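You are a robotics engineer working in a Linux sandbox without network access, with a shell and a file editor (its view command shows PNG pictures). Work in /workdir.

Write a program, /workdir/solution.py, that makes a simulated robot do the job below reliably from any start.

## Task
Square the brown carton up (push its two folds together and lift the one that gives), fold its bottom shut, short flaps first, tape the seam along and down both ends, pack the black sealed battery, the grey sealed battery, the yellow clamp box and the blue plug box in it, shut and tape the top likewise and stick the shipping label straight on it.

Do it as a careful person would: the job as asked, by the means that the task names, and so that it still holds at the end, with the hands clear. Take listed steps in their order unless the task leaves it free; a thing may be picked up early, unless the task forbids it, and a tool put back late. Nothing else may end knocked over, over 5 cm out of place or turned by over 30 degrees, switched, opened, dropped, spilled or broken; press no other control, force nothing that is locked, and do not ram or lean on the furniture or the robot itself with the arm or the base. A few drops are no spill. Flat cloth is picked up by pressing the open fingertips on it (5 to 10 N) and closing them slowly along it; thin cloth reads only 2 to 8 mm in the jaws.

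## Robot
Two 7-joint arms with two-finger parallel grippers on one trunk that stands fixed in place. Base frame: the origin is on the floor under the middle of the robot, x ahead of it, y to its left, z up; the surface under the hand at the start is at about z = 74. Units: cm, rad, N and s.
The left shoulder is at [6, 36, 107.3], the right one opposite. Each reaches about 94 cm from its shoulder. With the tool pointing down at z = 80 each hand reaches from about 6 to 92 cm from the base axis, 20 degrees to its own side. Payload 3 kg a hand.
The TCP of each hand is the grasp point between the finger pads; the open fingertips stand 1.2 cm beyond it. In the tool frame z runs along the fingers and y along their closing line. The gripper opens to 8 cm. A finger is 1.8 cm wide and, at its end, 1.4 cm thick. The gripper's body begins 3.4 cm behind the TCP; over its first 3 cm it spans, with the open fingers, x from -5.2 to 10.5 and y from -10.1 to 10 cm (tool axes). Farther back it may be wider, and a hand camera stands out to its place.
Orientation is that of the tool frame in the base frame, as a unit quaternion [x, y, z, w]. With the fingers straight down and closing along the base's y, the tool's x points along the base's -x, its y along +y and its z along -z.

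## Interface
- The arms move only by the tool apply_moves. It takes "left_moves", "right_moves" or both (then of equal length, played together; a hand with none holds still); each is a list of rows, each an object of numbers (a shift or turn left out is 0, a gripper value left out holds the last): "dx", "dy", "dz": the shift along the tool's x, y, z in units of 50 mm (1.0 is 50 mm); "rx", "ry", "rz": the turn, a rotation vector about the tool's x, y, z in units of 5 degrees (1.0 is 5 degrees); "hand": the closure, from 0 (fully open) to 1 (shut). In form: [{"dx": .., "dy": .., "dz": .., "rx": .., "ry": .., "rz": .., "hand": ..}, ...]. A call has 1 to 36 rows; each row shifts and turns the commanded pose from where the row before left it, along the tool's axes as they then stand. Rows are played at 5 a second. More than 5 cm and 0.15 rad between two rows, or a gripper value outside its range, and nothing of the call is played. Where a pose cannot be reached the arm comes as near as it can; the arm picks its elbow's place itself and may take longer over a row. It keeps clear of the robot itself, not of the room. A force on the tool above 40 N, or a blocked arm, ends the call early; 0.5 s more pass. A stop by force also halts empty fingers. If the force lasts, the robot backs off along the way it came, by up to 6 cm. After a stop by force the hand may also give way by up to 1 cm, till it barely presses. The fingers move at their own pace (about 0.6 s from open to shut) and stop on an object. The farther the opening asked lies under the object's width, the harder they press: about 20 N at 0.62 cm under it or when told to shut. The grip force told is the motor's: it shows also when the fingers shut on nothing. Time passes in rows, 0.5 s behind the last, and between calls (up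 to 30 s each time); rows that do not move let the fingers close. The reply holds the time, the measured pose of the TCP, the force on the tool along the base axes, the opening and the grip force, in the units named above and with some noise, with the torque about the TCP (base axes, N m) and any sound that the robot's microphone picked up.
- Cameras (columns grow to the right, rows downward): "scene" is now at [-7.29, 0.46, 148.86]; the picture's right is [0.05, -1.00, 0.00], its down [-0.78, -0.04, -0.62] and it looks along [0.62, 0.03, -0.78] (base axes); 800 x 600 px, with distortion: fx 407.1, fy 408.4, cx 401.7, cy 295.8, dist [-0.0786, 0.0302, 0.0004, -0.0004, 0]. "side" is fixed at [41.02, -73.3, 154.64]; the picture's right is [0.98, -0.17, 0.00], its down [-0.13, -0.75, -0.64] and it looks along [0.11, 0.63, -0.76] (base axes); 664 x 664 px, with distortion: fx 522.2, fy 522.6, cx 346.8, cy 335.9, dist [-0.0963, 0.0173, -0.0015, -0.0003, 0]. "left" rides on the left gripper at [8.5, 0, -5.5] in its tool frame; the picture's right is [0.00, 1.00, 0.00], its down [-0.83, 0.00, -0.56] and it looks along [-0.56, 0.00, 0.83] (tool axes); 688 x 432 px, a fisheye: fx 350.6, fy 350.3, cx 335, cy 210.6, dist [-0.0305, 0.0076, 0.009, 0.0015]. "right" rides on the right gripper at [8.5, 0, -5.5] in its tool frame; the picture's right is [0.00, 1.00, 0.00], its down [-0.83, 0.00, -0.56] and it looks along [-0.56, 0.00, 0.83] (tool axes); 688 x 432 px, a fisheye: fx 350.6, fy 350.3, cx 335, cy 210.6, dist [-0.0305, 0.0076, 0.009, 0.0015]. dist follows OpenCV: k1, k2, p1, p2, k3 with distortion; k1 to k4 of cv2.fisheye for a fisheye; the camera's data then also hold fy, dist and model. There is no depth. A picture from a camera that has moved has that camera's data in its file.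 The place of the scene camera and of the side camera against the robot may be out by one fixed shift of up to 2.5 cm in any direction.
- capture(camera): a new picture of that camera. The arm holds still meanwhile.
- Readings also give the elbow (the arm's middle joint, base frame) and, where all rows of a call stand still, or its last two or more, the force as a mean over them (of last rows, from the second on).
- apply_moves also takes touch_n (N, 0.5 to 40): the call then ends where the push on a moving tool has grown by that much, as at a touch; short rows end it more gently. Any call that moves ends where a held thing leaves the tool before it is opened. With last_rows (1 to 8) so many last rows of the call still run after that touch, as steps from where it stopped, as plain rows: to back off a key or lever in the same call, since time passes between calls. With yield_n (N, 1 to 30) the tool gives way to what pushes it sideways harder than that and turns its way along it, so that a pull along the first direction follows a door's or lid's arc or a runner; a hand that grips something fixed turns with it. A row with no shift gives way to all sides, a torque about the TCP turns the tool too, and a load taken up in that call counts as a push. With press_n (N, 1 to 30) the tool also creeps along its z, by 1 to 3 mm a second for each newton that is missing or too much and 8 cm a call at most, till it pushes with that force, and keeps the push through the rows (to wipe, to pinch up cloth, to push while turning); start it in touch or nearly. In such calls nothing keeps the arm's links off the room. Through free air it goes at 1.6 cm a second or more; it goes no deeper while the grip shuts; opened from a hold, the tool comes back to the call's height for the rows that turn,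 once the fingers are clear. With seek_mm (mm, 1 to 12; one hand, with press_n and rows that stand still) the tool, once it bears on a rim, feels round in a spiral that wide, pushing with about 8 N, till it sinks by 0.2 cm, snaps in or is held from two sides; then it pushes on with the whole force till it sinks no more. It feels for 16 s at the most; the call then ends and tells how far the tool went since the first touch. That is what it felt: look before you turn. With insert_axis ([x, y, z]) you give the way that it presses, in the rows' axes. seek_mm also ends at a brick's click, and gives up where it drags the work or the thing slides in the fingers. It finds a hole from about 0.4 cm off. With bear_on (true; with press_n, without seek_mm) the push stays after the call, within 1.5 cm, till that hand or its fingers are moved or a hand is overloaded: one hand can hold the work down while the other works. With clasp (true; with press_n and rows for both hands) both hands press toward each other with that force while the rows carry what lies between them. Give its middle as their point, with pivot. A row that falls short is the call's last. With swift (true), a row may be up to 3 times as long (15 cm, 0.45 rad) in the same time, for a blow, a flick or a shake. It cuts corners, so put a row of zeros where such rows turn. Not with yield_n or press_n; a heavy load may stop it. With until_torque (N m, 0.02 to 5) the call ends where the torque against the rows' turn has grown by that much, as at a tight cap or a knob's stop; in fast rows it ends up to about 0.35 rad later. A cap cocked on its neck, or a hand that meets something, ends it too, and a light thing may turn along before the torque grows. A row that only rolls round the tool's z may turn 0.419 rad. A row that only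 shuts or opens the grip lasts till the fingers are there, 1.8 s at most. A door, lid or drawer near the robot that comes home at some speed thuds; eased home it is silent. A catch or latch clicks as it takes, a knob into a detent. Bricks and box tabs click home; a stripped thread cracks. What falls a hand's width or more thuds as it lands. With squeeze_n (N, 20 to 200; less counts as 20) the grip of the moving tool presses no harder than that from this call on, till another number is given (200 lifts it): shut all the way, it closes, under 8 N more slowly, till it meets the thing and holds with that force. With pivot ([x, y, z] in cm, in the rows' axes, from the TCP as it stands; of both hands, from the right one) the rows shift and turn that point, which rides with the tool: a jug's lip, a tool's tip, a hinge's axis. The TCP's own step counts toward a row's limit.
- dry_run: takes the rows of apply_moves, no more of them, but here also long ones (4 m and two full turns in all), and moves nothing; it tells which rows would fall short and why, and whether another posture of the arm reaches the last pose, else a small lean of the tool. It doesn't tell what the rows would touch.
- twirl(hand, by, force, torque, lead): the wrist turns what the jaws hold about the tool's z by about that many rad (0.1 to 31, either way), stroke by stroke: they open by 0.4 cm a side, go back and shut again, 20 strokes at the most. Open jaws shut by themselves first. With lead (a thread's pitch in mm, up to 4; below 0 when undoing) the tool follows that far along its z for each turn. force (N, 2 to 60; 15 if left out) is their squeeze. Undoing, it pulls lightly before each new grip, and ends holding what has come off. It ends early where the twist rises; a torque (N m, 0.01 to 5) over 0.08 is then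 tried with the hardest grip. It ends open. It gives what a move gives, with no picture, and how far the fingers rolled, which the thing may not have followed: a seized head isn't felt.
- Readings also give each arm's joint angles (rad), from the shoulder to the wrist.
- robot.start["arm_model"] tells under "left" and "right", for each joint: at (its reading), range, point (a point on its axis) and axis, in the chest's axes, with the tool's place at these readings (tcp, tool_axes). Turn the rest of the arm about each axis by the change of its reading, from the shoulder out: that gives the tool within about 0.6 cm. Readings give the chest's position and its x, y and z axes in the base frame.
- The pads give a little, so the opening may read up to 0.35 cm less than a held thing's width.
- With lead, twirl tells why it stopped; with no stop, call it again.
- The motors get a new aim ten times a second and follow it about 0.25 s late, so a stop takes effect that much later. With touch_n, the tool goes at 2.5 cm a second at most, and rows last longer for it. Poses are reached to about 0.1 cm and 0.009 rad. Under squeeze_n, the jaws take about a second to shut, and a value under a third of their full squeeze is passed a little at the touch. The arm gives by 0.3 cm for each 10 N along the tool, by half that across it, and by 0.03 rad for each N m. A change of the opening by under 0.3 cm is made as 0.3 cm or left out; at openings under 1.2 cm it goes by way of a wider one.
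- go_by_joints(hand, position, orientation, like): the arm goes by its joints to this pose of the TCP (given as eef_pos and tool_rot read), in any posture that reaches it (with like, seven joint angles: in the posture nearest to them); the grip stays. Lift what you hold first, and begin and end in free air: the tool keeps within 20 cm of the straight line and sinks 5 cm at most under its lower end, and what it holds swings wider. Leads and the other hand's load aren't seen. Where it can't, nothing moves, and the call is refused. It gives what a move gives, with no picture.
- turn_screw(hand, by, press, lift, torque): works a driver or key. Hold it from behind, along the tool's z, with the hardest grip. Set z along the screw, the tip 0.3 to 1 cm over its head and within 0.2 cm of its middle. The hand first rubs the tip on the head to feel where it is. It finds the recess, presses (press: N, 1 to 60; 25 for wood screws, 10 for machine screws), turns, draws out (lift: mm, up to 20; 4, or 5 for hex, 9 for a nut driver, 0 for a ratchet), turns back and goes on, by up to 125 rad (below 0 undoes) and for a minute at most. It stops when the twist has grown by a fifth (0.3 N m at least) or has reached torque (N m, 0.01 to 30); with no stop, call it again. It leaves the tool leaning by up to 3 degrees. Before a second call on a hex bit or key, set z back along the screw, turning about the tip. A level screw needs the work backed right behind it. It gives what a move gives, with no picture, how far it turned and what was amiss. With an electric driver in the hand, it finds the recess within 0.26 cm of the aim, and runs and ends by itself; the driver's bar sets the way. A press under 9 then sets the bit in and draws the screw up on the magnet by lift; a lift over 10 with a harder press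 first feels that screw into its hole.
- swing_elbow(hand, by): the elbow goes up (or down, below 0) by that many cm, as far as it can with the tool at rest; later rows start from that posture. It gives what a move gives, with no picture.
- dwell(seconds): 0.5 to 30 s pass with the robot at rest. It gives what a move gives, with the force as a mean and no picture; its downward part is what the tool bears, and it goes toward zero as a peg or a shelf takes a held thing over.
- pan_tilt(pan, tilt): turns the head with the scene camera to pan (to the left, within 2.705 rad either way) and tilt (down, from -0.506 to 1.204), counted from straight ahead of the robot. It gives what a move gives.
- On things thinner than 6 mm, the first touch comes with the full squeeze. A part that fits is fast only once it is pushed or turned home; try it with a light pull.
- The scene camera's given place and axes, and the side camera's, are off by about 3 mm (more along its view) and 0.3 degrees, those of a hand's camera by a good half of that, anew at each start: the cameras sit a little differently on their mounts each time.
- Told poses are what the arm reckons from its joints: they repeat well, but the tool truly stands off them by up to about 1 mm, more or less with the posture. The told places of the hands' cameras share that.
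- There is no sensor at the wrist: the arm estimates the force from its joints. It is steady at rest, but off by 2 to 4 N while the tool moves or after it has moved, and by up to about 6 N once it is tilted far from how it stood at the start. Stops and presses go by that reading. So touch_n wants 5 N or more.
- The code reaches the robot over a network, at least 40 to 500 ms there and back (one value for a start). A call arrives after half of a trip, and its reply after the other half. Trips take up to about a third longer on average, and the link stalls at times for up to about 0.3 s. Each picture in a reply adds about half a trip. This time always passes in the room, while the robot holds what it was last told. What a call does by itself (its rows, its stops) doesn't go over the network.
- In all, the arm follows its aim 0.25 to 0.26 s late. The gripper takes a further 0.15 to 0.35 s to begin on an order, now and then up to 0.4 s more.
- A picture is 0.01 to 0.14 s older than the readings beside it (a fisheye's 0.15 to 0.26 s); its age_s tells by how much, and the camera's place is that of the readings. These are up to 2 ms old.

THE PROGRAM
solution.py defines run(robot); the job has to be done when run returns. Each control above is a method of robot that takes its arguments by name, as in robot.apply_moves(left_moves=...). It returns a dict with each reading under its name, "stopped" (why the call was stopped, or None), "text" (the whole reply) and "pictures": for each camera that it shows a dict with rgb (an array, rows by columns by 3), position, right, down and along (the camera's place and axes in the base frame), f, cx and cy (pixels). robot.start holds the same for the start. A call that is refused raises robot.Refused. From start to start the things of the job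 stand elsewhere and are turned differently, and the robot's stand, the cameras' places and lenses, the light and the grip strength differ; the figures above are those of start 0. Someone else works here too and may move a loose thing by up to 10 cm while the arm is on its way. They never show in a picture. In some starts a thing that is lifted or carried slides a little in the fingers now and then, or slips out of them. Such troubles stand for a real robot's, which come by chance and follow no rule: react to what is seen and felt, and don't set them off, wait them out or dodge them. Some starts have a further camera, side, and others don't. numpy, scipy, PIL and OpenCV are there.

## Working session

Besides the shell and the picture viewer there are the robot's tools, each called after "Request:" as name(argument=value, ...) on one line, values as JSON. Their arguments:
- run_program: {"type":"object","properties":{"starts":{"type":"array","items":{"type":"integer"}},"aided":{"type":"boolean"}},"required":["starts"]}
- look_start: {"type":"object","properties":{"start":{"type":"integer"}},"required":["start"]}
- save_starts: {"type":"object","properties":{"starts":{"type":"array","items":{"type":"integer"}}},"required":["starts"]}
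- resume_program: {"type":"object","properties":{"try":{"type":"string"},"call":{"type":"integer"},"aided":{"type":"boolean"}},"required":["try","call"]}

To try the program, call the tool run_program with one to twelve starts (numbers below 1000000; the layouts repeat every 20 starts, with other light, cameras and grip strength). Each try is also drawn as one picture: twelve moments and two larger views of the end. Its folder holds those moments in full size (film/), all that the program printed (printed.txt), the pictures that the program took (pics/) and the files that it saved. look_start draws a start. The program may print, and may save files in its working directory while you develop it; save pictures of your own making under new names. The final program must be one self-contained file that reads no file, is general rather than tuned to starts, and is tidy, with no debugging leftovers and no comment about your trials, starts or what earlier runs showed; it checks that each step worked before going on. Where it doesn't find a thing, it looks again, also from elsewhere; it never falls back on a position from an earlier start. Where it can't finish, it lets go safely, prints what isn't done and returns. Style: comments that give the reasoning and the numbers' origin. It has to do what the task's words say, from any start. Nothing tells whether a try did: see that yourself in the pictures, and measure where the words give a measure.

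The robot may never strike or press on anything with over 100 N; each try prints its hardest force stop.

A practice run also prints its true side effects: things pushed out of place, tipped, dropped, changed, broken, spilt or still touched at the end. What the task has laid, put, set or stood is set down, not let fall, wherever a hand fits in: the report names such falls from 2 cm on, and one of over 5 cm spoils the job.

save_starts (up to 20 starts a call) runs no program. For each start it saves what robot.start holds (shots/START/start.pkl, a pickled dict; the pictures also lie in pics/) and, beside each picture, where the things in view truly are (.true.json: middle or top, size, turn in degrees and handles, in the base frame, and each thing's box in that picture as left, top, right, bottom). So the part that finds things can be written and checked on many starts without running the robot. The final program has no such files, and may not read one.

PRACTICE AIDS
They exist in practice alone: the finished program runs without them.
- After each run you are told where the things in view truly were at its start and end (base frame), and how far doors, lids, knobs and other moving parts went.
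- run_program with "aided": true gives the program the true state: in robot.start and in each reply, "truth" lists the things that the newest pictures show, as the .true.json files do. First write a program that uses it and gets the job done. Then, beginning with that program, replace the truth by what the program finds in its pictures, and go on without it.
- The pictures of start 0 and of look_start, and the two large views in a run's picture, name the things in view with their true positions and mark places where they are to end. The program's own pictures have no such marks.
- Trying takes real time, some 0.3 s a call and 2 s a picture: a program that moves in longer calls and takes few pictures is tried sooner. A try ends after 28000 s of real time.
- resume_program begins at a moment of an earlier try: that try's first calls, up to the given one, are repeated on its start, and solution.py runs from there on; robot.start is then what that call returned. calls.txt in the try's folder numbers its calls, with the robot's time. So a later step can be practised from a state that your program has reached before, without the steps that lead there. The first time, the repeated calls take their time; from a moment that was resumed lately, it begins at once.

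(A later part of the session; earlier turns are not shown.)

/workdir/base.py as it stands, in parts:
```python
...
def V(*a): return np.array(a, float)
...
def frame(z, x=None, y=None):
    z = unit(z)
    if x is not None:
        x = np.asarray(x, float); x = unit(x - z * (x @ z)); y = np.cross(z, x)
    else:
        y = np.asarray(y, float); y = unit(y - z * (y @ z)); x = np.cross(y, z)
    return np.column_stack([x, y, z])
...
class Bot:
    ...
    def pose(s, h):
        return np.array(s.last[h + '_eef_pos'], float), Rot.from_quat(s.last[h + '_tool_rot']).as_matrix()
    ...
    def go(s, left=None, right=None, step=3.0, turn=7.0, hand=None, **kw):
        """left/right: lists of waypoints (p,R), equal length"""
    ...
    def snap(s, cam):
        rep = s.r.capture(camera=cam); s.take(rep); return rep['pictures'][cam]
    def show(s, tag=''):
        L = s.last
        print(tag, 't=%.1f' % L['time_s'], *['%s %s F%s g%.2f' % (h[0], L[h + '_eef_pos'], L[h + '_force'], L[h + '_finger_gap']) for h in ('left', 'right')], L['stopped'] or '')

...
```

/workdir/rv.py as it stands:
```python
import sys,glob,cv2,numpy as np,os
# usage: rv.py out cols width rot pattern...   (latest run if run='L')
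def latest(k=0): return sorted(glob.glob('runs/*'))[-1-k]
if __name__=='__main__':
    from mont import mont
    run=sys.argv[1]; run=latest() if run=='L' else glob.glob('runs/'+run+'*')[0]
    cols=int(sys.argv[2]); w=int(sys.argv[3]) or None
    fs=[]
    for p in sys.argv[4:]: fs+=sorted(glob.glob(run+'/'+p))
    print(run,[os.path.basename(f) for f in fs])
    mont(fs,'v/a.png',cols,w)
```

View /workdir/v/a.png

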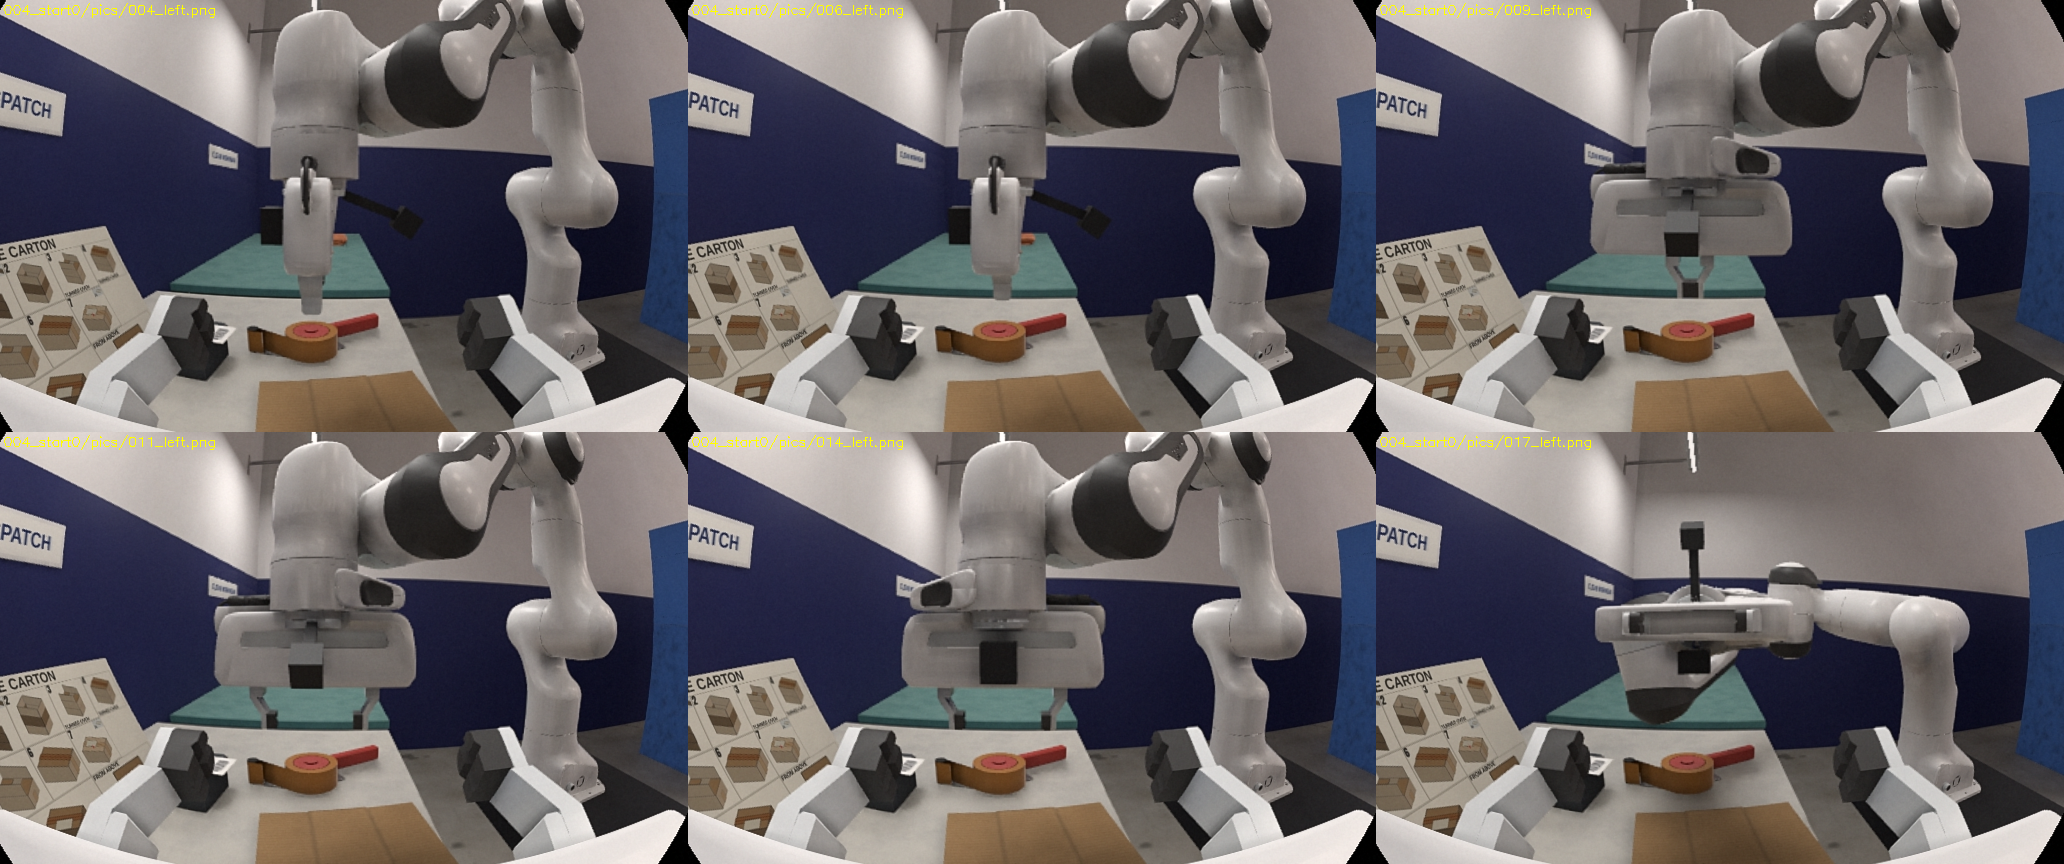

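```bash
cd /workdir; cat > cam.py <<'E'
import json, cv2, numpy as np
class Cam:
    def __init__(s, d):
        s.p = np.array(d['position'], float)
        s.R = np.array([d['right'], d['down'], d['along']], float)
        s.K = np.array([[d['f'], 0, d['cx']], [0, d.get('fy', d['f']), d['cy']], [0, 0, 1.0]])
        s.fish = d.get('model') == 'fisheye'
        s.D = np.array(d.get('dist', [0] * 5), float)
        s.rgb = d.get('rgb')
    def project(s, P):
        P = np.asarray(P, float); c = (P.reshape(-1, 3) - s.p) @ s.R.T
        if s.fish:
            r = np.hypot(c[:, 0], c[:, 1]) + 1e-9; t = np.arctan2(r, c[:, 2]); k = s.D
            td = t * (1 + k[0] * t**2 + k[1] * t**4 + k[2] * t**6 + k[3] * t**8)
            x, y = c[:, 0] * td / r, c[:, 1] * td / r
        else:
            z = np.maximum(c[:, 2], 1e-3); a, b = c[:, 0] / z, c[:, 1] / z; r2 = a * a + b * b; k1, k2, p1, p2, k3 = s.D
            g = 1 + k1 * r2 + k2 * r2**2 + k3 * r2**3
            x = a * g + 2 * p1 * a * b + p2 * (r2 + 2 * a * a); y = b * g + p1 * (r2 + 2 * b * b) + 2 * p2 * a * b
        return np.stack([s.K[0, 0] * x + s.K[0, 2], s.K[1, 1] * y + s.K[1, 2]], -1).reshape(P.shape[:-1] + (2,))
    def rays(s, uv):
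        uv = np.asarray(uv, float).reshape(-1, 1, 2)
        n = (cv2.fisheye.undistortPoints(uv, s.K, s.D) if s.fish else cv2.undistortPoints(uv, s.K, s.D)).reshape(-1, 2)
        d = np.c_[n, np.ones(len(n))] @ s.R
        return d / np.linalg.norm(d, axis=1, keepdims=True)
    def on_plane(s, uv, p0, n=(0, 0, 1)):
        if np.isscalar(p0): p0 = np.array([0, 0, p0])
        d = s.rays(uv); n = np.asarray(n, float)
        return s.p + d * (((p0 - s.p) @ n) / (d @ n))[:, None]
    def ortho(s, o, ex, ey, w, h, res=0.1):
        """picture of the plane through o; columns along ex, rows along ey, centred"""
        a, b = np.meshgrid((np.arange(int(w / res)) + .5) * res - w / 2, (np.arange(int(h / res)) + .5) * res - h / 2)
        uv = s.project(np.asarray(o, float) + a[..., None] * np.asarray(ex, float) + b[..., None] * np.asarray(ey, float)).astype(np.float32)
        return cv2.remap(s.rgb, uv[..., 0], uv[..., 1], cv2.INTER_CUBIC)
def load(f):
    d = json.load(open(f[:-4] + '.json')); d['rgb'] = cv2.imread(f)[..., ::-1].copy(); return Cam(d)
def grid(im, w, h, res, step=1):
    im = im.copy(); o = im.copy()
    for a in np.arange(-int(w/2/step)*step, w/2, step):
        x = int(round((a + w / 2) / res)); cv2.line(o, (x, 0), (x, im.shape[0]), (0, 255, 255) if a % 5 == 0 else (0, 120, 0), 1)
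        if a % 5 == 0: cv2.putText(im, str(int(a)), (x + 2, 12), 0, .45, (255, 255, 0), 1);cv2.putText(o, str(int(a)), (x + 2, 12), 0, .45, (255, 255, 0), 1)
    for a in np.arange(-int(h/2/step)*step, h/2, step):
        y = int(round((a + h / 2) / res)); cv2.line(o, (0, y), (im.shape[1], y), (0, 255, 255) if a % 5 == 0 else (0, 120, 0), 1)
        if a % 5 == 0: cv2.putText(im, str(int(a)), (2, y - 2), 0, .45, (255, 255, 0), 1);cv2.putText(o, str(int(a)), (2, y - 2), 0, .45, (255, 255, 0), 1)
    return cv2.addWeighted(im, .65, o, .35, 0)
def save(f, im): cv2.imwrite(f, im[..., ::-1])
E
python3 -c "
from cam import *
r='runs/004_start0/pics/'
a=load(r+'006_left.png').ortho([50,-15,108],[-1,0,0],[0,0,-1],30,30,.04)
b=load(r+'009_left.png').ortho([50,-15,108],[-1,0,0],[0,0,-1],30,30,.04)
save('v/a.png',np.hstack([grid(a,30,30,.04),grid(b,30,30,.04)]))
r='runs/003_start0/pics/'
import math
ims=[]
for f,z in (('023_right.png',79.4),('016_right.png',79.4)):
    ims.append(grid(load(r+f).ortho([50.1,-49.4,z],[1,0,0],[0,-1,0],32,30,.04),32,30,.04))
save('v/b.png',np.hstack(ims))
"
```

```text
(no output)
```

View /workdir/v/a.png

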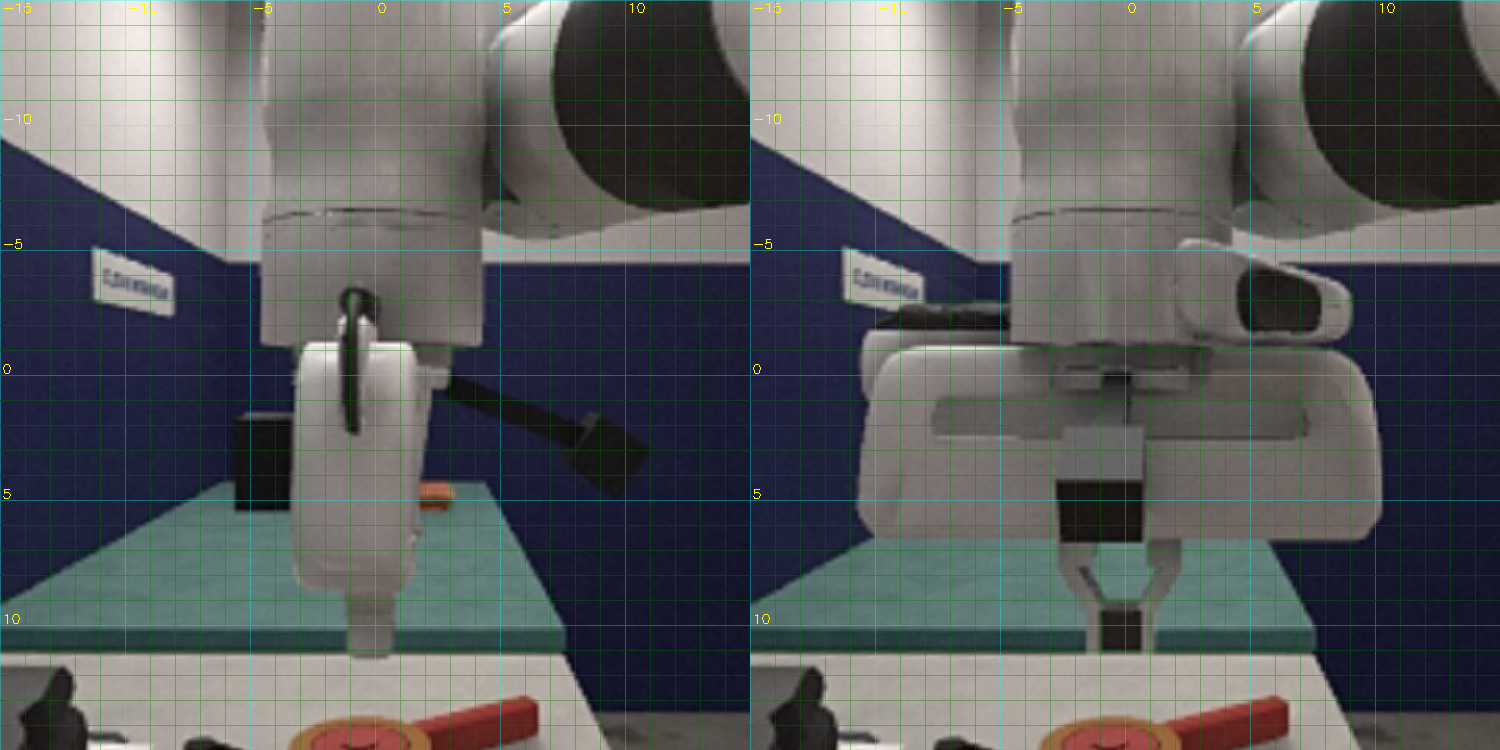

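View /workdir/v/b.png

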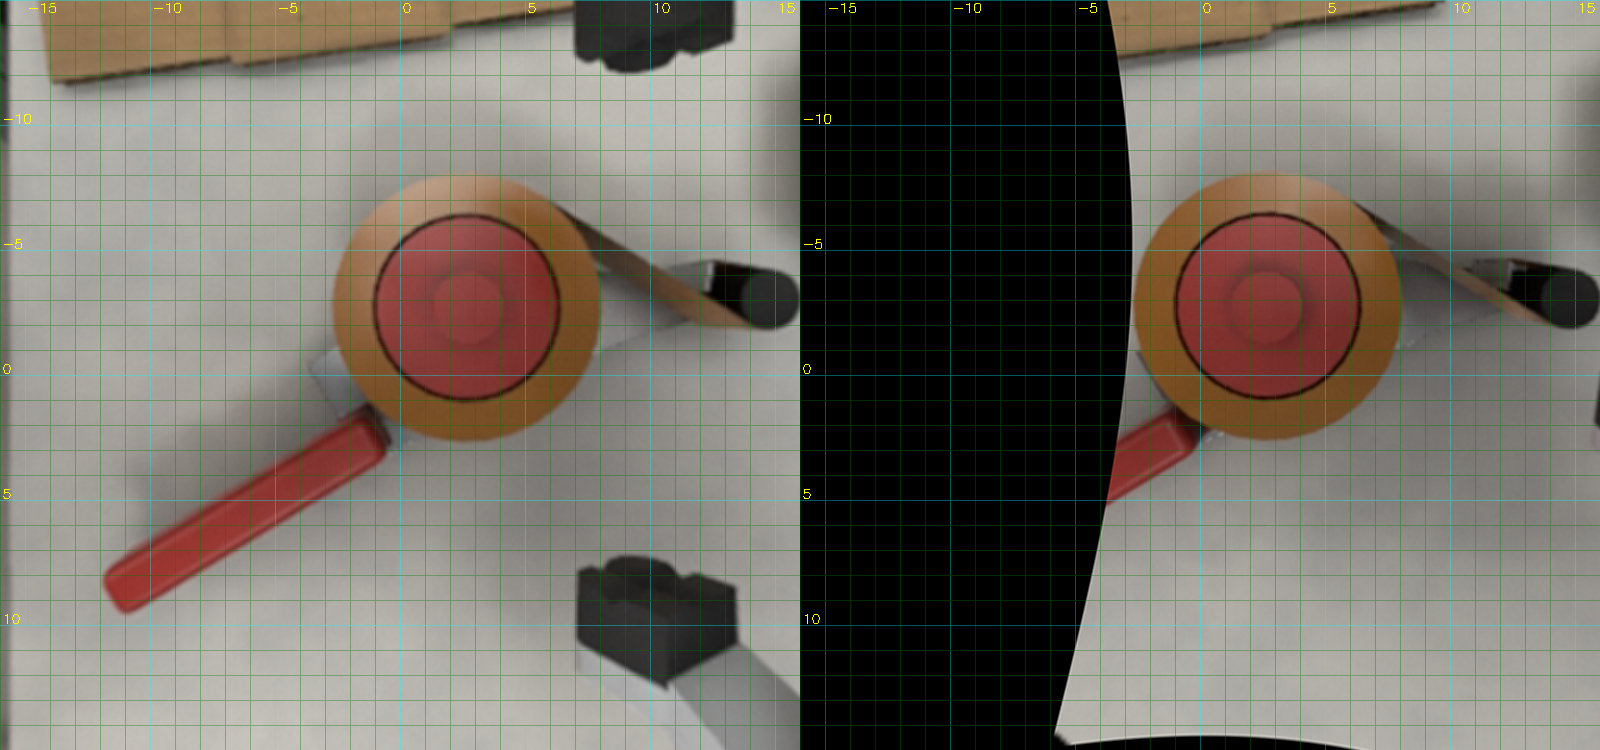

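```bash
cd /workdir; cat cam.py | sed -n '1,/^def load/p' | head -n -1 > camlib.py; cat > aid.py <<'E'
def T(b):
    return {t['name']: t for t in b.last.get('truth', [])}
def st(b, tag='', cam=None):
    if cam:
        for c in cam.split(): b.snap(c)
    t = T(b); o = []
    for n, v in t.items():
        if n == 'brown carton': o.append('C%s y%s t%s' % (v['centre'], v['yaw'], v['tilt']))
        elif n == 'brown carton inside': o.append('I%s y%s' % (v['top'], v['yaw']))
        elif n.startswith('brown') and 'now' in v: o.append('%s=%d' % (''.join(w[:1] if k != 0 else w[:2] for k, w in enumerate(n.split()[2:])), v['now']))
    L = b.last
    print(tag, 't=%.0f' % L['time_s'], ' '.join(sorted(o)), '| FL', L['left_force'], 'FR', L['right_force'], L['stopped'] or '')
E
cat > e2.py <<'E'
def run(robot):
    b = Bot(robot)
    c = T(b)['brown carton']; yaw = math.radians(c['yaw'])
    u = V(math.cos(yaw), math.sin(yaw), 0); v = np.cross(Z, u); o = V(c['centre'][0], c['centre'][1], 74)
    def P(a, bb, h): return o + a*u + bb*v + h*Z
    def tilt(d, t): # tool pointing down and toward d by t deg
        return d*math.sin(math.radians(t)) - Z*math.cos(math.radians(t))
    def at(p, R, off): return (p - R @ V(*off), R)
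    RL = frame(tilt(u, 20), x=u)
    def RR(t): return frame(tilt(-u, t), x=u)
    CL = (0.9, 0, 1.2); CR = (-0.9, 0, 1.2)
    RL = frame(tilt(u, 15), x=u)
    b.go(left=at(P(-13.2,0,14), RL, CL), right=at(P(30.2,0,14), RR(15), CR), hand=0.5)
    b.go(left=at(P(-13.2,0,0.6), RL, CL), right=at(P(30.2,0,0.6), RR(15), CR), step=2)
    st(b,'down', 'side scene')
    b.go(left=at(P(-12.2,0,0.6), RL, CL), step=.3); st(b,'left in')
    b.go(right=at(P(28,0,0.6), RR(15), CR), step=.15, touch_n=6); st(b,'touch'); b.show()
    p,R=b.pose('right'); c0=p+R@V(*CR); a0=(c0-o)@u; print('a0',a0)
    def arc(phi, t, s, dr=0):
        R = RR(t); r = a0-12+dr
        f = P(12 + r*math.cos(math.radians(phi)), 0, 0.3 + r*math.sin(math.radians(phi)))
        return at(f + s*R[:,2], R, CR)
    for phi,t,s,dr in [(6,15,.3,-.1),(12,20,.5,-.15),(20,30,1,-.1),(30,40,1.5,0),(45,40,1.5,0)]:
        b.go(right=arc(phi,t,s,dr), step=.5, turn=2); st(b,phi,'side')
    RL = frame(tilt(u, 50), x=u)
    b.go(left=at(P(-12.2,0,2.0), RL, CL), step=.3, turn=3); st(b,'left tilt','side scene')
    for phi in (55,65,75,85):
        b.go(right=arc(phi,40,1.5), step=.7, turn=2); st(b,phi)
    st(b,'','side scene')
    for phi in (75,65,55,45):
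        b.go(right=arc(phi,40,1.5), step=.7, turn=2); st(b,phi)
    st(b,'','side scene')
E
cat base.py camlib.py aid.py e2.py > solution.py
```

```text
(no output)
```

Request:
run_program(starts=[0], aided=true)

```text
start 0: the program ran to its end; ended at 40 s after 31 calls; force stops 2, the hardest at 41 N; side effects: pk twelve is still touched; picture: runs/005_start0/film.png
truly, at the start (base frame, cm): brown carton middle [43.2, -5.8, 74.2], turned -82.0 degrees; black sealed battery middle [40.6, 14.4, 76.9], turned 77.0 degrees; brown carton inside top [38.8, -6.5, 82.8], turned -82.0 degrees; grey sealed battery middle [58.9, 22.3, 76.9], turned -57.0 degrees; yellow clamp box middle [48.5, 32.6, 76.0], turned 30.0 degrees; blue plug box middle [66.3, 3.9, 76.2], turned 57.0 degrees; shipping label middle [72.8, -38.3, 81.5], turned -95.0 degrees; brown carton right top flap middle [55.1, -24.8, 74.5], turned to -0.0 degrees (shut 90.0, open 0.0); brown carton back top flap middle [55.0, -21.3, 75.2], turned to 0.0 degrees (shut 90.0, open 0.0); label feeder middle [75.4, -38.5, 77.7], turned -95.0 degrees; brown carton right wall middle [46.2, -26.2, 74.5], turned to 2.0 degrees (shut 90.0, open 0.0); red tape gun middle [50.1, -49.4, 76.9], turned 31.0 degrees; brown carton back wall middle [45.7, -22.7, 75.2], turned to 178.0 degrees (shut 90.0, open 0.0); brown carton right bottom flap middle [37.3, -27.4, 74.5], turned to -0.0 degrees (shut 90.0, open 0.0); brown carton back bottom flap middle [36.4, -24.0, 75.2], turned to 0.0 degrees (shut 90.0, open 0.0); carton leaflet middle [93.8, -23.7, 87.3], turned -91.0 degrees
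truly, at the end (base frame, cm): brown carton middle [43.2, -5.8, 74.2], turned -82.0 degrees; black sealed battery middle [40.8, 14.7, 76.9], turned 78.0 degrees; brown carton inside top [38.8, -6.5, 82.8], turned -82.0 degrees; grey sealed battery middle [58.9, 22.3, 76.9], turned -57.0 degrees; yellow clamp box middle [48.5, 32.6, 76.0], turned 30.0 degrees; blue plug box middle [66.3, 3.9, 76.2], turned 57.0 degrees; shipping label middle [72.8, -38.3, 81.5], turned -95.0 degrees; brown carton left wall middle [42.7, -2.4, 74.9], turned to 2.0 degrees (shut 90.0, open 0.0); brown carton right wall middle [46.2, -26.2, 74.5], turned to 2.0 degrees (shut 90.0, open 0.0); brown carton left top flap middle [51.6, -1.1, 74.9], turned to 0.0 degrees (shut 90.0, open 0.0); brown carton back wall middle [45.7, -22.7, 75.2], turned to 178.0 degrees (shut 90.0, open 0.0); brown carton left bottom flap middle [33.8, -3.7, 74.9], turned to 0.0 degrees (shut 90.0, open 0.0); brown carton right bottom flap middle [37.3, -27.4, 74.5], turned to -0.0 degrees (shut 90.0, open 0.0); brown carton right top flap middle [55.1, -24.8, 74.5], turned to -0.0 degrees (shut 90.0, open 0.0); brown carton back bottom flap middle [36.4, -24.0, 75.2], turned to 0.0 degrees (shut 90.0, open 0.0); brown carton front top flap middle [52.5, -4.5, 74.2], turned to 0.0 degrees (shut 90.0, open 0.0)
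truly, parts that move: brown carton right top flap turns from 90 (shut) to 0 (open) degrees: -0 at the start, -0 to -0 on the way, -0 at the end; brown carton back top flap turns from 90 (shut) to 0 (open) degrees: 0 at the start, 0 to 0 on the way, 0 at the end; brown carton right wall turns from 90 (shut) to 0 (open) degrees: 2 at the start, 2 to 2 on the way, 2 at the end; brown carton back wall turns from 90 (shut) to 0 (open) degrees: 178 at the start, 178 to 178 on the way, 178 at the end; brown carton right bottom flap turns from 90 (shut) to 0 (open) degrees: -0 at the start, -0 to -0 on the way, -0 at the end; brown carton back bottom flap turns from 90 (shut) to 0 (open) degrees: 0 at the start, 0 to 0 on the way, 0 at the end; brown carton left wall turns from 90 (shut) to 0 (open) degrees: 2 at the start, 2 to 2 on the way, 2 at the end; brown carton left top flap turns from 90 (shut) to 0 (open) degrees: 0 at the start, 0 to 0 on the way, 0 at the end
82.0 babf=0 batf=0 baw=178 frbf=0 frtf=0 lebf=0 letf=0 lew=2 | FL [-2.6, -0.4, -0.4] FR [0.0, -2.6, 2.0] 
20 t=15 C[43.2, -5.8, 74.2] y-82.0 t0 I[38.8, -6.5, 82.8] y-82.0 babf=0 batf=0 baw=178 frbf=0 frtf=0 lebf=0 letf=0 lew=2 | FL [-2.2, -0.6, 0.1] FR [0.1, -2.2, 1.7] 
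30 t=18 C[43.2, -5.8, 74.2] y-82.0 t0 I[38.8, -6.5, 82.8] y-82.0 babf=0 batf=0 baw=178 frtf=0 lebf=0 letf=0 lew=2 ribf=0 | FL [-3.9, 0.7, 4.7] FR [-1.3, -2.0, 1.3] 
45 t=21 C[43.2, -5.8, 74.2] y-82.0 t0 I[38.8, -6.5, 82.8] y-82.0 babf=0 batf=0 baw=178 frtf=0 lebf=0 letf=0 lew=2 ribf=0 riw=2 | FL [-1.9, -0.7, 0.4] FR [-0.1, -2.4, 1.9] 
left tilt t=23 C[43.2, -5.8, 74.2] y-82.0 t0 I[38.8, -6.5, 82.8] y-82.0 babf=0 batf=0 baw=178 frtf=0 lebf=0 letf=0 lew=2 ribf=0 riw=2 | FL [-1.1, 1.1, -0.9] FR [0.4, 0.6, -0.2] 
55 t=26 C[43.2, -5.8, 74.2] y-82.0 t0 I[38.8, -6.5, 82.8] y-82.0 babf=0 baw=178 frbf=0 frtf=0 lebf=0 letf=0 lew=2 ribf=0 riw=2 | FL [-2.0, -0.4, -0.5] FR [0.0, 0.3, 1.2] 
65 t=28 C[43.2, -5.8, 74.2] y-82.0 t0 I[38.8, -6.5, 82.8] y-82.0 babf=0 batf=0 baw=178 frbf=0 frtf=0 lebf=0 letf=0 lew=2 riw=2 | FL [-2.3, -0.9, 0.4] FR [2.8, -2.7, 0.0] 
75 t=29 C[43.2, -5.8, 74.2] y-82.0 t0 I[38.8, -6.5, 82.8] y-82.0 babf=0 batf=0 baw=178 frbf=0 frtf=0 lebf=0 letf=0 lew=2 riw=2 | FL [-2.0, -0.6, -0.6] FR [0.6, -4.2, 2.9] 
85 t=31 C[43.2, -5.8, 74.2] y-82.0 t0 I[38.8, -6.5, 82.8] y-82.0 babf=0 batf=0 baw=178 frbf=0 frtf=0 lebf=0 letf=0 lew=2 riw=2 | FL [-2.2, -1.1, 0.1] FR [-1.6, -1.7, 0.2] 
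 t=31 C[43.2, -5.8, 74.2] y-82.0 t0 I[38.8, -6.5, 82.8] y-82.0 babf=0 batf=0 baw=178 frbf=0 frtf=0 lebf=0 letf=0 lew=2 riw=2 | FL [-2.2, -1.1, 0.1] FR [-1.6, -1.7, 0.2] 
75 t=34 C[43.2, -5.8, 74.2] y-82.0 t0 I[38.8, -6.5, 82.8] y-82.0 babf=0 batf=0 baw=178 frbf=0 frtf=0 lebf=0 letf=0 lew=2 riw=2 | FL [-1.7, -0.8, -0.8] FR [-0.4, -1.0, 2.3] 
65 t=35 C[43.2, -5.8, 74.2] y-82.0 t0 I[38.8, -6.5, 82.8] y-82.0 babf=0 batf=0 baw=178 frbf=0 frtf=0 lebf=0 letf=0 lew=2 riw=2 | FL [-1.6, -1.9, -0.6] FR [1.5, -2.3, 2.6] 
55 t=37 C[43.2, -5.8, 74.2] y-82.0 t0 I[38.8, -6.5, 82.8] y-82.0 baw=178 frbf=0 frtf=0 lebf=0 letf=0 lew=2 ribf=0 ritf=0 riw=2 | FL [-1.5, -2.4, -0.1] FR [-0.4, -1.5, 1.5] 
45 t=39 C[43.2, -5.8, 74.2] y-82.0 t0 I[38.8, -6.5, 82.8] y-82.0 babf=0 baw=178 frtf=0 lebf=0 letf=0 lew=2 ribf=0 ritf=0 riw=2 | FL [-2.0, -1.3, 0.9] FR [1.0, -1.5, 2.8] 
 t=39 C[43.2, -5.8, 74.2] y-82.0 t0 I[38.8, -6.5, 82.8] y-82.0 babf=0 batf=0 baw=178 frtf=0 lebf=0 letf=0 lew=2 ribf=0 riw=2 | FL [-2.0, -1.3, 0.9] FR [1.0, -1.5, 2.8]
```

```bash
cd /workdir; python3 rv.py L 5 400 'pics/*side.png' 'pics/*scene.png'
```

```text
runs/005_start0 ['000_side.png', '004_side.png', '009_side.png', '012_side.png', '014_side.png', '016_side.png', '019_side.png', '021_side.png', '028_side.png', '035_side.png', '000_scene.png', '005_scene.png', '022_scene.png', '029_scene.png', '036_scene.png']
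```

View /workdir/v/a.png

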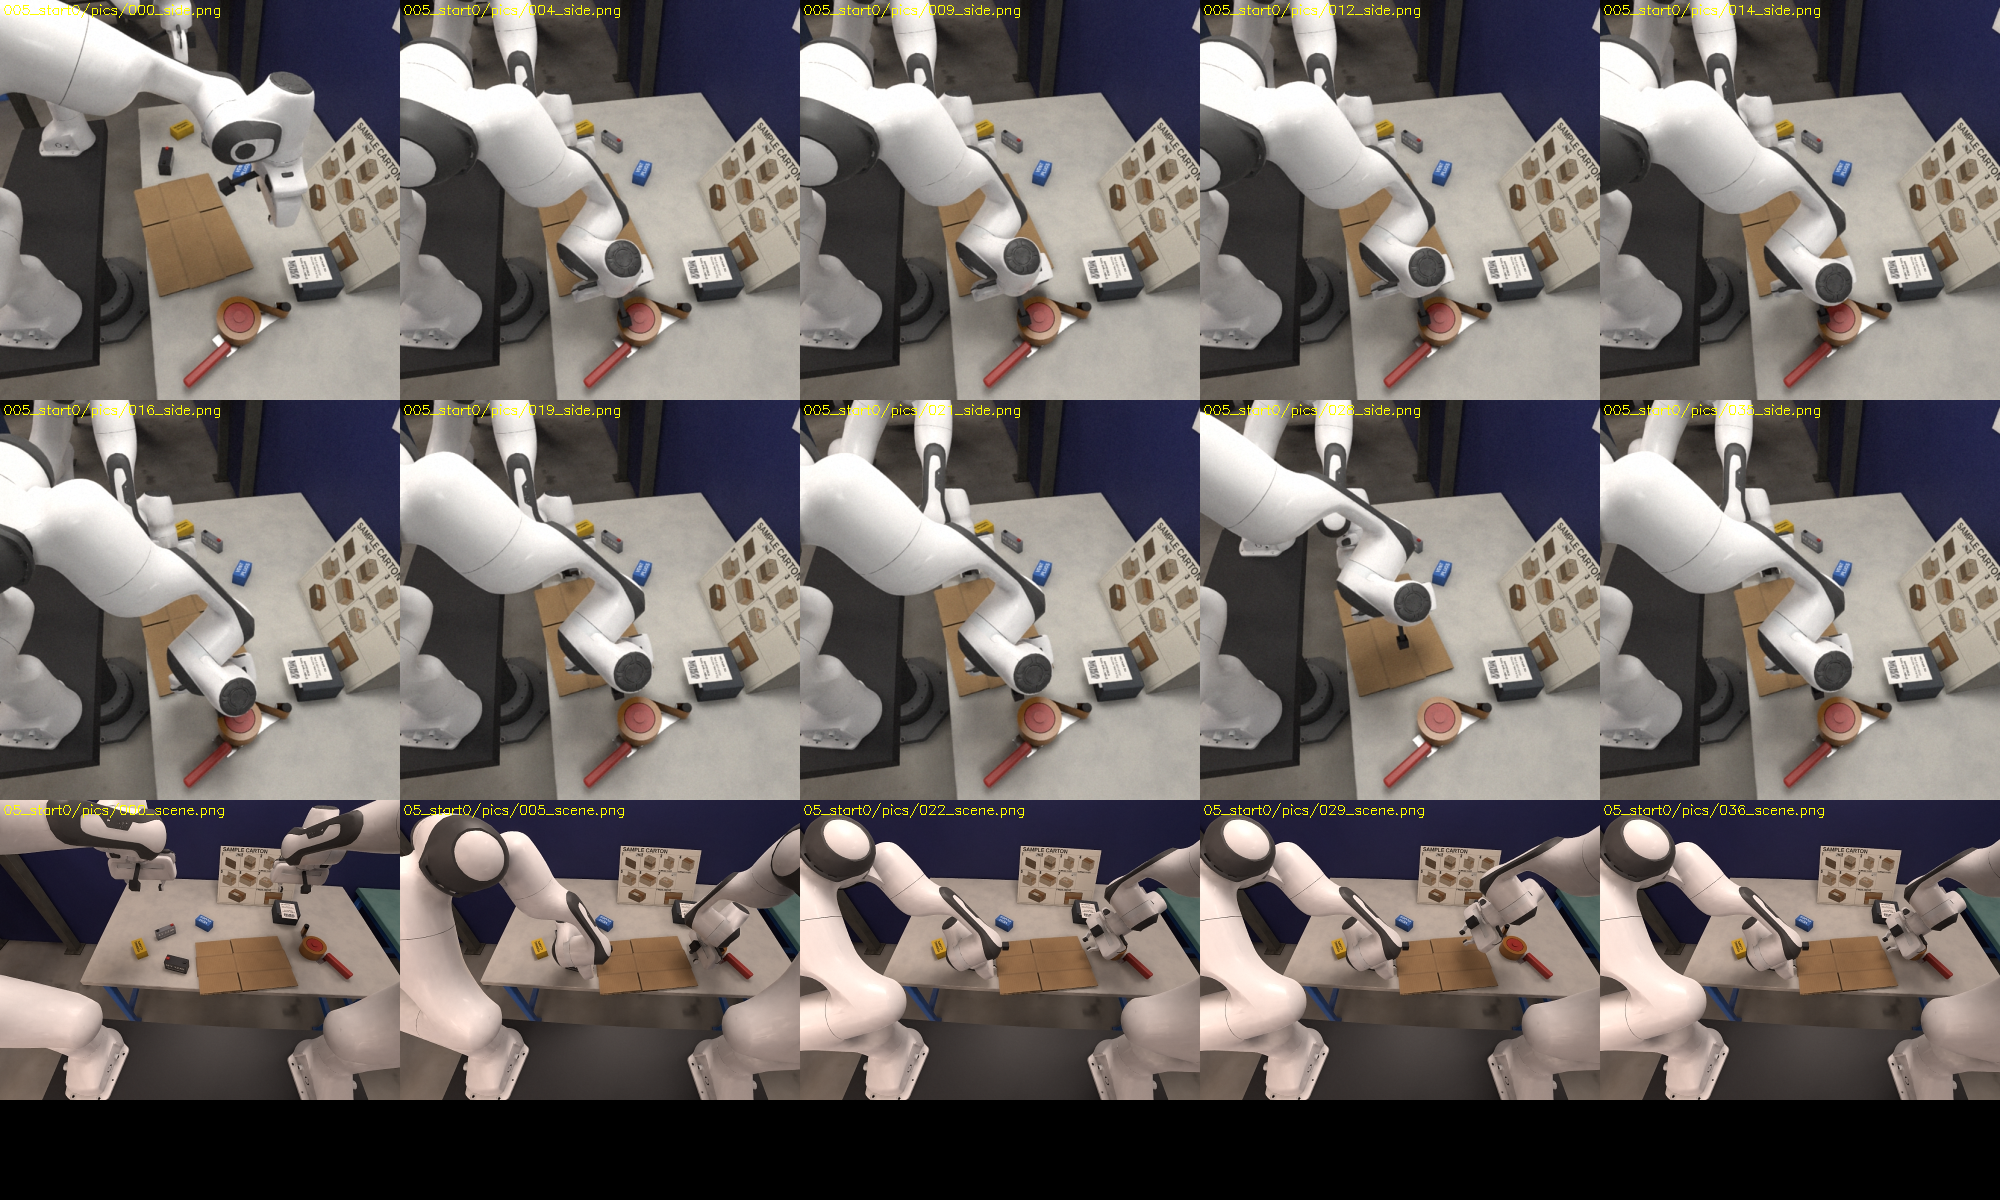

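```bash
cd /workdir; head -8 runs/005_start0/printed.txt | sed 's/ba.*|//'
```

```text
down t=6 C[43.2, -5.8, 74.2] y-82.0 t0 I[38.8, -6.5, 82.8] y-82.0  FL [-1.2, -1.1, 0.1] FR [0.5, -2.9, 1.9] 
left in t=9 C[43.2, -5.8, 74.2] y-82.0 t0 I[38.8, -6.5, 82.8] y-82.0  FL [-4.8, 9.7, 34.4] FR [-0.8, -2.8, 1.7] 
touch t=11 C[43.2, -5.8, 74.2] y-82.0 t0 I[38.8, -6.5, 82.8] y-82.0  FL [-3.1, -0.5, 0.7] FR [-1.4, -1.4, 2.2] stopped in row 5 (right hand): the force on the tool changed by as much as was asked; the commanded pose now lies on the row's line, as far along as the tool got
 t=10.6 l [41.4, 7.74, 76.85] F[-3.1, -0.5, 0.7] g4.00 r [47.65, -36.64, 77.0] F[-1.4, -1.4, 2.2] g4.00 stopped in row 5 (right hand): the force on the tool changed by as much as was asked; the commanded pose now lies on the row's line, as far along as the tool got
a0 29.990562452736
6 t=12 C[43.2, -5.8, 74.2] y-82.0 t0 I[38.8, -6.5, 82.8] y-82.0  FL [-2.9, -0.2, -0.6] FR [-0.4, -4.5, 6.1] 
12 t=13 C[43.2, -5.8, 74.2] y-82.0 t0 I[38.8, -6.5, 82.8] y-82.0  FL [-2.6, -0.4, -0.4] FR [0.0, -2.6, 2.0] 
20 t=15 C[43.2, -5.8, 74.2] y-82.0 t0 I[38.8, -6.5, 82.8] y-82.0  FL [-2.2, -0.6, 0.1] FR [0.1, -2.2, 1.7] 
```

```bash
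cd /workdir; cat > aid.py <<'E'
def T(b):
    return {t['name']: t for t in b.last.get('truth', [])}
def st(b, tag='', cam=None):
    if cam:
        for c in cam.split(): b.snap(c)
    t = T(b); o = []
    for n, v in t.items():
        if n == 'brown carton': o.append('C%s y%d t%s' % (v['centre'], v['yaw'], v['tilt']))
        elif n.startswith('brown') and 'now' in v and (abs(v['now']) >= 1) and n != 'brown carton back wall': o.append('%s=%d' % (''.join(w[:1] for k, w in enumerate(n.split()[2:])), v['now']))
    L = b.last
    print(tag, ' '.join(sorted(o)), '|', L['left_force'], L['right_force'], (L['stopped'] or '')[:50])
def tilt(d, t): # tool pointing down and toward d by t deg
    return d*math.sin(math.radians(t)) - Z*math.cos(math.radians(t))
def at(p, R, off): return (p - R @ V(*off), R)
E
cat > e2.py <<'E'
def run(robot):
    b = Bot(robot)
    c = T(b)['brown carton']; yaw = math.radians(c['yaw'])
    u = V(math.cos(yaw), math.sin(yaw), 0); v = np.cross(Z, u); o = V(c['centre'][0], c['centre'][1], 74)
    def P(a, bb, h): return o + a*u + bb*v + h*Z
    def RR(t): return frame(tilt(-u, t), x=-u)
    CL = (0.9, 0, 1.2); CR = (0.9, 0, 1.2)
    RL = frame(tilt(u, 15), x=u)
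    b.go(left=at(P(-13.2,0,14), RL, CL), right=at(P(30.2,0,14), RR(15), CR), hand=0.5)
    b.go(left=at(P(-13.2,0,0.6), RL, CL), right=at(P(30.2,0,0.6), RR(15), CR), step=2)
    st(b,'down', 'scene')
    b.go(left=at(P(-12.2,0,0.6), RL, CL), step=.3); st(b,'left in')
    b.go(right=at(P(28,0,0.6), RR(15), CR), step=.15, touch_n=8); st(b,'touch'); b.show()
    p,R=b.pose('right'); c0=p+R@V(*CR); a0=(c0-o)@u; print('a0',a0)
    def arc(phi, t, s, dr=0):
        R = RR(t); r = a0-12+dr
        f = P(12 + r*math.cos(math.radians(phi)), 0, 0.3 + r*math.sin(math.radians(phi)))
        return at(f + s*R[:,2], R, CR)
    for phi,t,s,dr in [(6,15,.3,-.1),(12,20,.5,-.15),(20,30,1,-.1),(30,40,1.5,0),(45,40,1.5,0)]:
        b.go(right=arc(phi,t,s,dr), step=.5, turn=2); st(b,phi)
    st(b,'','scene')
    RL = frame(tilt(u, 50), x=u)
    b.go(left=at(P(-12.2,0,2.0), RL, CL), step=.3, turn=3); st(b,'left tilt','scene')
    for phi in (55,65,75,85):
        b.go(right=arc(phi,40,1.5), step=.7, turn=2); st(b,phi)
    st(b,'','side scene')
    for phi in (75,65,55,45,35):
        b.go(right=arc(phi,40,1.5), step=.7, turn=2); st(b,phi)
    st(b,'','side scene')
E
cat base.py camlib.py aid.py e2.py > solution.py
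```

```text
(no output)
```

Request:
run_program(starts=[13], aided=true)

```text
start 13: the program ran to its end; ended at 40 s after 26 calls; force stops 7, the hardest at 51 N; side effects: pk carton is still touched; pk carton right is still touched; pk carton back is still touched; pk carton left is still touched; picture: runs/006_start13/film.png
truly, at the start (base frame, cm): brown carton middle [36.8, 6.6, 74.2], turned -91.0 degrees; black sealed battery middle [50.5, 41.9, 76.9], turned 51.0 degrees; brown carton inside top [32.3, 6.7, 82.8], turned -91.0 degrees; grey sealed battery middle [60.7, 35.0, 76.9], turned 50.0 degrees; yellow clamp box middle [38.6, 38.9, 76.0], turned 98.0 degrees; blue plug box middle [64.2, 11.9, 76.2], turned 13.0 degrees; shipping label middle [60.5, -35.0, 81.5], turned -90.0 degrees; brown carton back top flap middle [45.8, -10.5, 75.2], turned to 0.0 degrees (shut 90.0, open 0.0); carton leaflet middle [82.9, -10.0, 87.3], turned -90.0 degrees; brown carton front top flap middle [46.2, 6.4, 74.2], turned to 0.0 degrees (shut 90.0, open 0.0); brown carton right top flap middle [45.4, -14.1, 74.5], turned to -0.0 degrees (shut 90.0, open 0.0); brown carton left top flap middle [45.8, 10.0, 74.9], turned to 0.0 degrees (shut 90.0, open 0.0); brown carton back wall middle [36.4, -10.4, 75.2], turned to 178.0 degrees (shut 90.0, open 0.0); brown carton right wall middle [36.4, -13.9, 74.5], turned to 2.0 degrees (shut 90.0, open 0.0); brown carton left wall middle [36.8, 10.1, 74.9], turned to 2.0 degrees (shut 90.0, open 0.0); label feeder middle [63.1, -35.0, 77.7], turned -90.0 degrees
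truly, at the end (base frame, cm): brown carton middle [37.0, 8.8, 75.0], turned -92.0 degrees; black sealed battery middle [50.5, 41.9, 76.9], turned 51.0 degrees; brown carton inside top [32.5, 8.3, 83.7], turned -92.0 degrees; grey sealed battery middle [60.7, 35.0, 76.9], turned 50.0 degrees; yellow clamp box middle [38.6, 38.9, 76.0], turned 98.0 degrees; blue plug box middle [64.2, 11.9, 76.2], turned 13.0 degrees; shipping label middle [60.5, -35.0, 81.5], turned -90.0 degrees; brown carton left wall middle [37.1, 13.4, 80.4], turned to 33.0 degrees (shut 90.0, open 0.0); brown carton left bottom flap middle [28.1, 13.6, 80.4], turned to 0.0 degrees (shut 90.0, open 0.0); brown carton left top flap middle [46.1, 13.1, 80.4], turned to 0.0 degrees (shut 90.0, open 0.0); brown carton right top flap middle [45.5, -11.0, 78.3], turned to -0.0 degrees (shut 90.0, open 0.0); brown carton back wall middle [36.6, -6.1, 83.6], turned to 147.0 degrees (shut 90.0, open 0.0); brown carton right bottom flap middle [27.5, -10.5, 78.3], turned to -0.0 degrees (shut 90.0, open 0.0); brown carton back top flap middle [46.0, -6.4, 83.6], turned to 0.0 degrees (shut 90.0, open 0.0); brown carton back bottom flap middle [27.2, -5.9, 83.6], turned to 0.0 degrees (shut 90.0, open 0.0); brown carton front bottom flap middle [27.6, 9.0, 75.0], turned to 0.1 degrees (shut 90.0, open 0.0)
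truly, parts that move: brown carton back top flap turns from 90 (shut) to 0 (open) degrees: 0 at the start, 0 to 0 on the way, 0 at the end; brown carton front top flap turns from 90 (shut) to 0 (open) degrees: 0 at the start, 0 to 0.1 on the way, 0.1 at the end; brown carton right top flap turns from 90 (shut) to 0 (open) degrees: -0 at the start, -0 to -0 on the way, -0 at the end; brown carton left top flap turns from 90 (shut) to 0 (open) degrees: 0 at the start, 0 to 0 on the way, 0 at the end; brown carton back wall turns from 90 (shut) to 0 (open) degrees: 178 at the start, 100.7 to 178 on the way, 147 at the end; brown carton right wall turns from 90 (shut) to 0 (open) degrees: 2 at the start, 2 to 79.3 on the way, 32.9 at the end; brown carton left wall turns from 90 (shut) to 0 (open) degrees: 2 at the start, 2 to 79.3 on the way, 33 at the end; brown carton left bottom flap turns from 90 (shut) to 0 (open) degrees: 0 at the start, 0 to 0 on the way, 0 at the end
down C[36.8, 6.6, 74.2] y-91 t0 lw=2 rw=2 | [1.1, -1.0, 0.4] [0.4, -1.1, 1.7] 
left in C[36.8, 6.6, 74.2] y-91 t0 lw=2 rw=2 | [1.0, 0.3, -0.7] [0.6, -0.6, 1.7] 
touch C[36.8, 7.0, 74.3] y-91 t0 lw=2 rw=2 | [0.0, 1.6, 0.2] [1.7, -3.8, 0.9] stopped in row 13 (right hand): the force on the t
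 t=11.0 l [37.0, 20.12, 75.51] F[0.0, 1.6, 0.2] g3.99 r [36.37, -23.16, 75.51] F[1.7, -3.8, 0.9] g3.99 stopped in row 13 (right hand): the force on the tool changed by as much as was asked; the commanded pose now lies on the row's line, as far along as the tool got
a0 28.583830119480325
6 C[36.8, 7.1, 74.4] y-91 t1 lw=2 rw=2 | [0.5, 4.0, -0.1] [0.4, -4.6, -1.0] 
12 C[36.8, 7.4, 74.8] y-91 t3 lw=2 rw=2 | [-0.4, 8.5, -0.9] [0.9, -10.2, -1.2] 
20 C[36.8, 7.6, 74.2] y-91 t0 lw=15 rw=15 | [0.7, 17.3, -0.9] [-0.2, -21.2, 2.1] 
30 C[36.8, 8.0, 74.2] y-91 t0 lw=25 rw=25 | [1.1, 25.7, -0.9] [1.6, -30.8, 10.8] 
45 C[36.8, 8.1, 74.4] y-91 t1 lw=26 rw=26 | [1.1, 2.8, -1.7] [1.0, -6.0, -0.5] stopped in row 3 (right hand): the force on the to
 C[36.8, 8.1, 74.4] y-91 t1 lw=26 rw=26 | [1.1, 2.8, -1.7] [1.0, -6.0, -0.5] 
left tilt C[37.0, 7.4, 75.0] y-91 t4 lw=32 rw=32 | [0.7, 16.0, 0.5] [0.0, -17.9, 7.5] 
55 C[37.0, 7.6, 75.0] y-91 t4 lw=40 rw=40 | [1.8, 4.7, -0.5] [0.3, -6.9, 3.0] stopped in row 5 (right hand): the force on the to
65 C[37.0, 7.9, 75.0] y-91 t4 lw=58 rw=58 | [2.3, 2.8, -1.5] [0.5, -5.7, 3.6] stopped in row 10 (right hand): the force on the t
75 C[37.1, 8.0, 75.0] y-91 t4 lw=68 rw=68 | [1.5, 1.0, -1.1] [1.3, -4.7, 5.6] stopped in row 7 (right hand): the force on the to
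85 C[37.1, 8.1, 75.1] y-91 t4 lw=79 rw=79 | [1.8, -0.1, -1.0] [1.2, -5.2, 6.0] stopped in row 7 (right hand): the force on the to
 C[37.1, 8.1, 75.1] y-91 t4 lw=79 rw=79 | [1.8, -0.1, -1.0] [1.2, -5.2, 6.0] 
75 C[37.1, 8.2, 75.1] y-91 t4 lw=76 rw=76 | [1.1, 2.8, 0.1] [0.8, -6.7, 7.3] stopped in row 3 (right hand): the force on the to
65 C[37.1, 8.3, 75.0] y-91 t4 lw=64 rw=64 | [2.2, 3.4, -0.1] [5.1, -20.8, 34.1] 
55 C[37.1, 8.4, 75.0] y-91 t4 lw=63 rw=63 | [1.8, 3.4, -0.1] [1.5, -6.5, 5.7] stopped in row 2 (right hand): the force on the to
45 C[37.1, 8.6, 75.0] y-91 t4 lw=43 rw=43 | [1.4, 6.4, 0.2] [2.7, -14.7, 13.1] 
35 C[37.0, 8.7, 75.0] y-91 t4 lw=33 rw=33 | [1.5, 10.0, 0.6] [5.4, -17.2, 10.8] 
 C[37.0, 8.8, 75.0] y-92 t4 lw=33 | [1.5, 10.0, 0.6] [5.4, -17.2, 10.8]
```

```bash
cd /workdir; python3 rv.py L 3 500 'pics/00[1-9]*.png' 'pics/0[1-9]*.png'; head -5 runs/006*/printed.txt
```

```text
runs/006_start13 ['004_scene.png', '014_scene.png', '016_scene.png', '022_side.png', '023_scene.png', '030_side.png', '031_scene.png']
down C[36.8, 6.6, 74.2] y-91 t0 lw=2 rw=2 | [1.1, -1.0, 0.4] [0.4, -1.1, 1.7] 
left in C[36.8, 6.6, 74.2] y-91 t0 lw=2 rw=2 | [1.0, 0.3, -0.7] [0.6, -0.6, 1.7] 
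touch C[36.8, 7.0, 74.3] y-91 t0 lw=2 rw=2 | [0.0, 1.6, 0.2] [1.7, -3.8, 0.9] stopped in row 13 (right hand): the force on the t
 t=11.0 l [37.0, 20.12, 75.51] F[0.0, 1.6, 0.2] g3.99 r [36.37, -23.16, 75.51] F[1.7, -3.8, 0.9] g3.99 stopped in row 13 (right hand): the force on the tool changed by as much as was asked; the commanded pose now lies on the row's line, as far along as the tool got
a0 28.583830119480325
```

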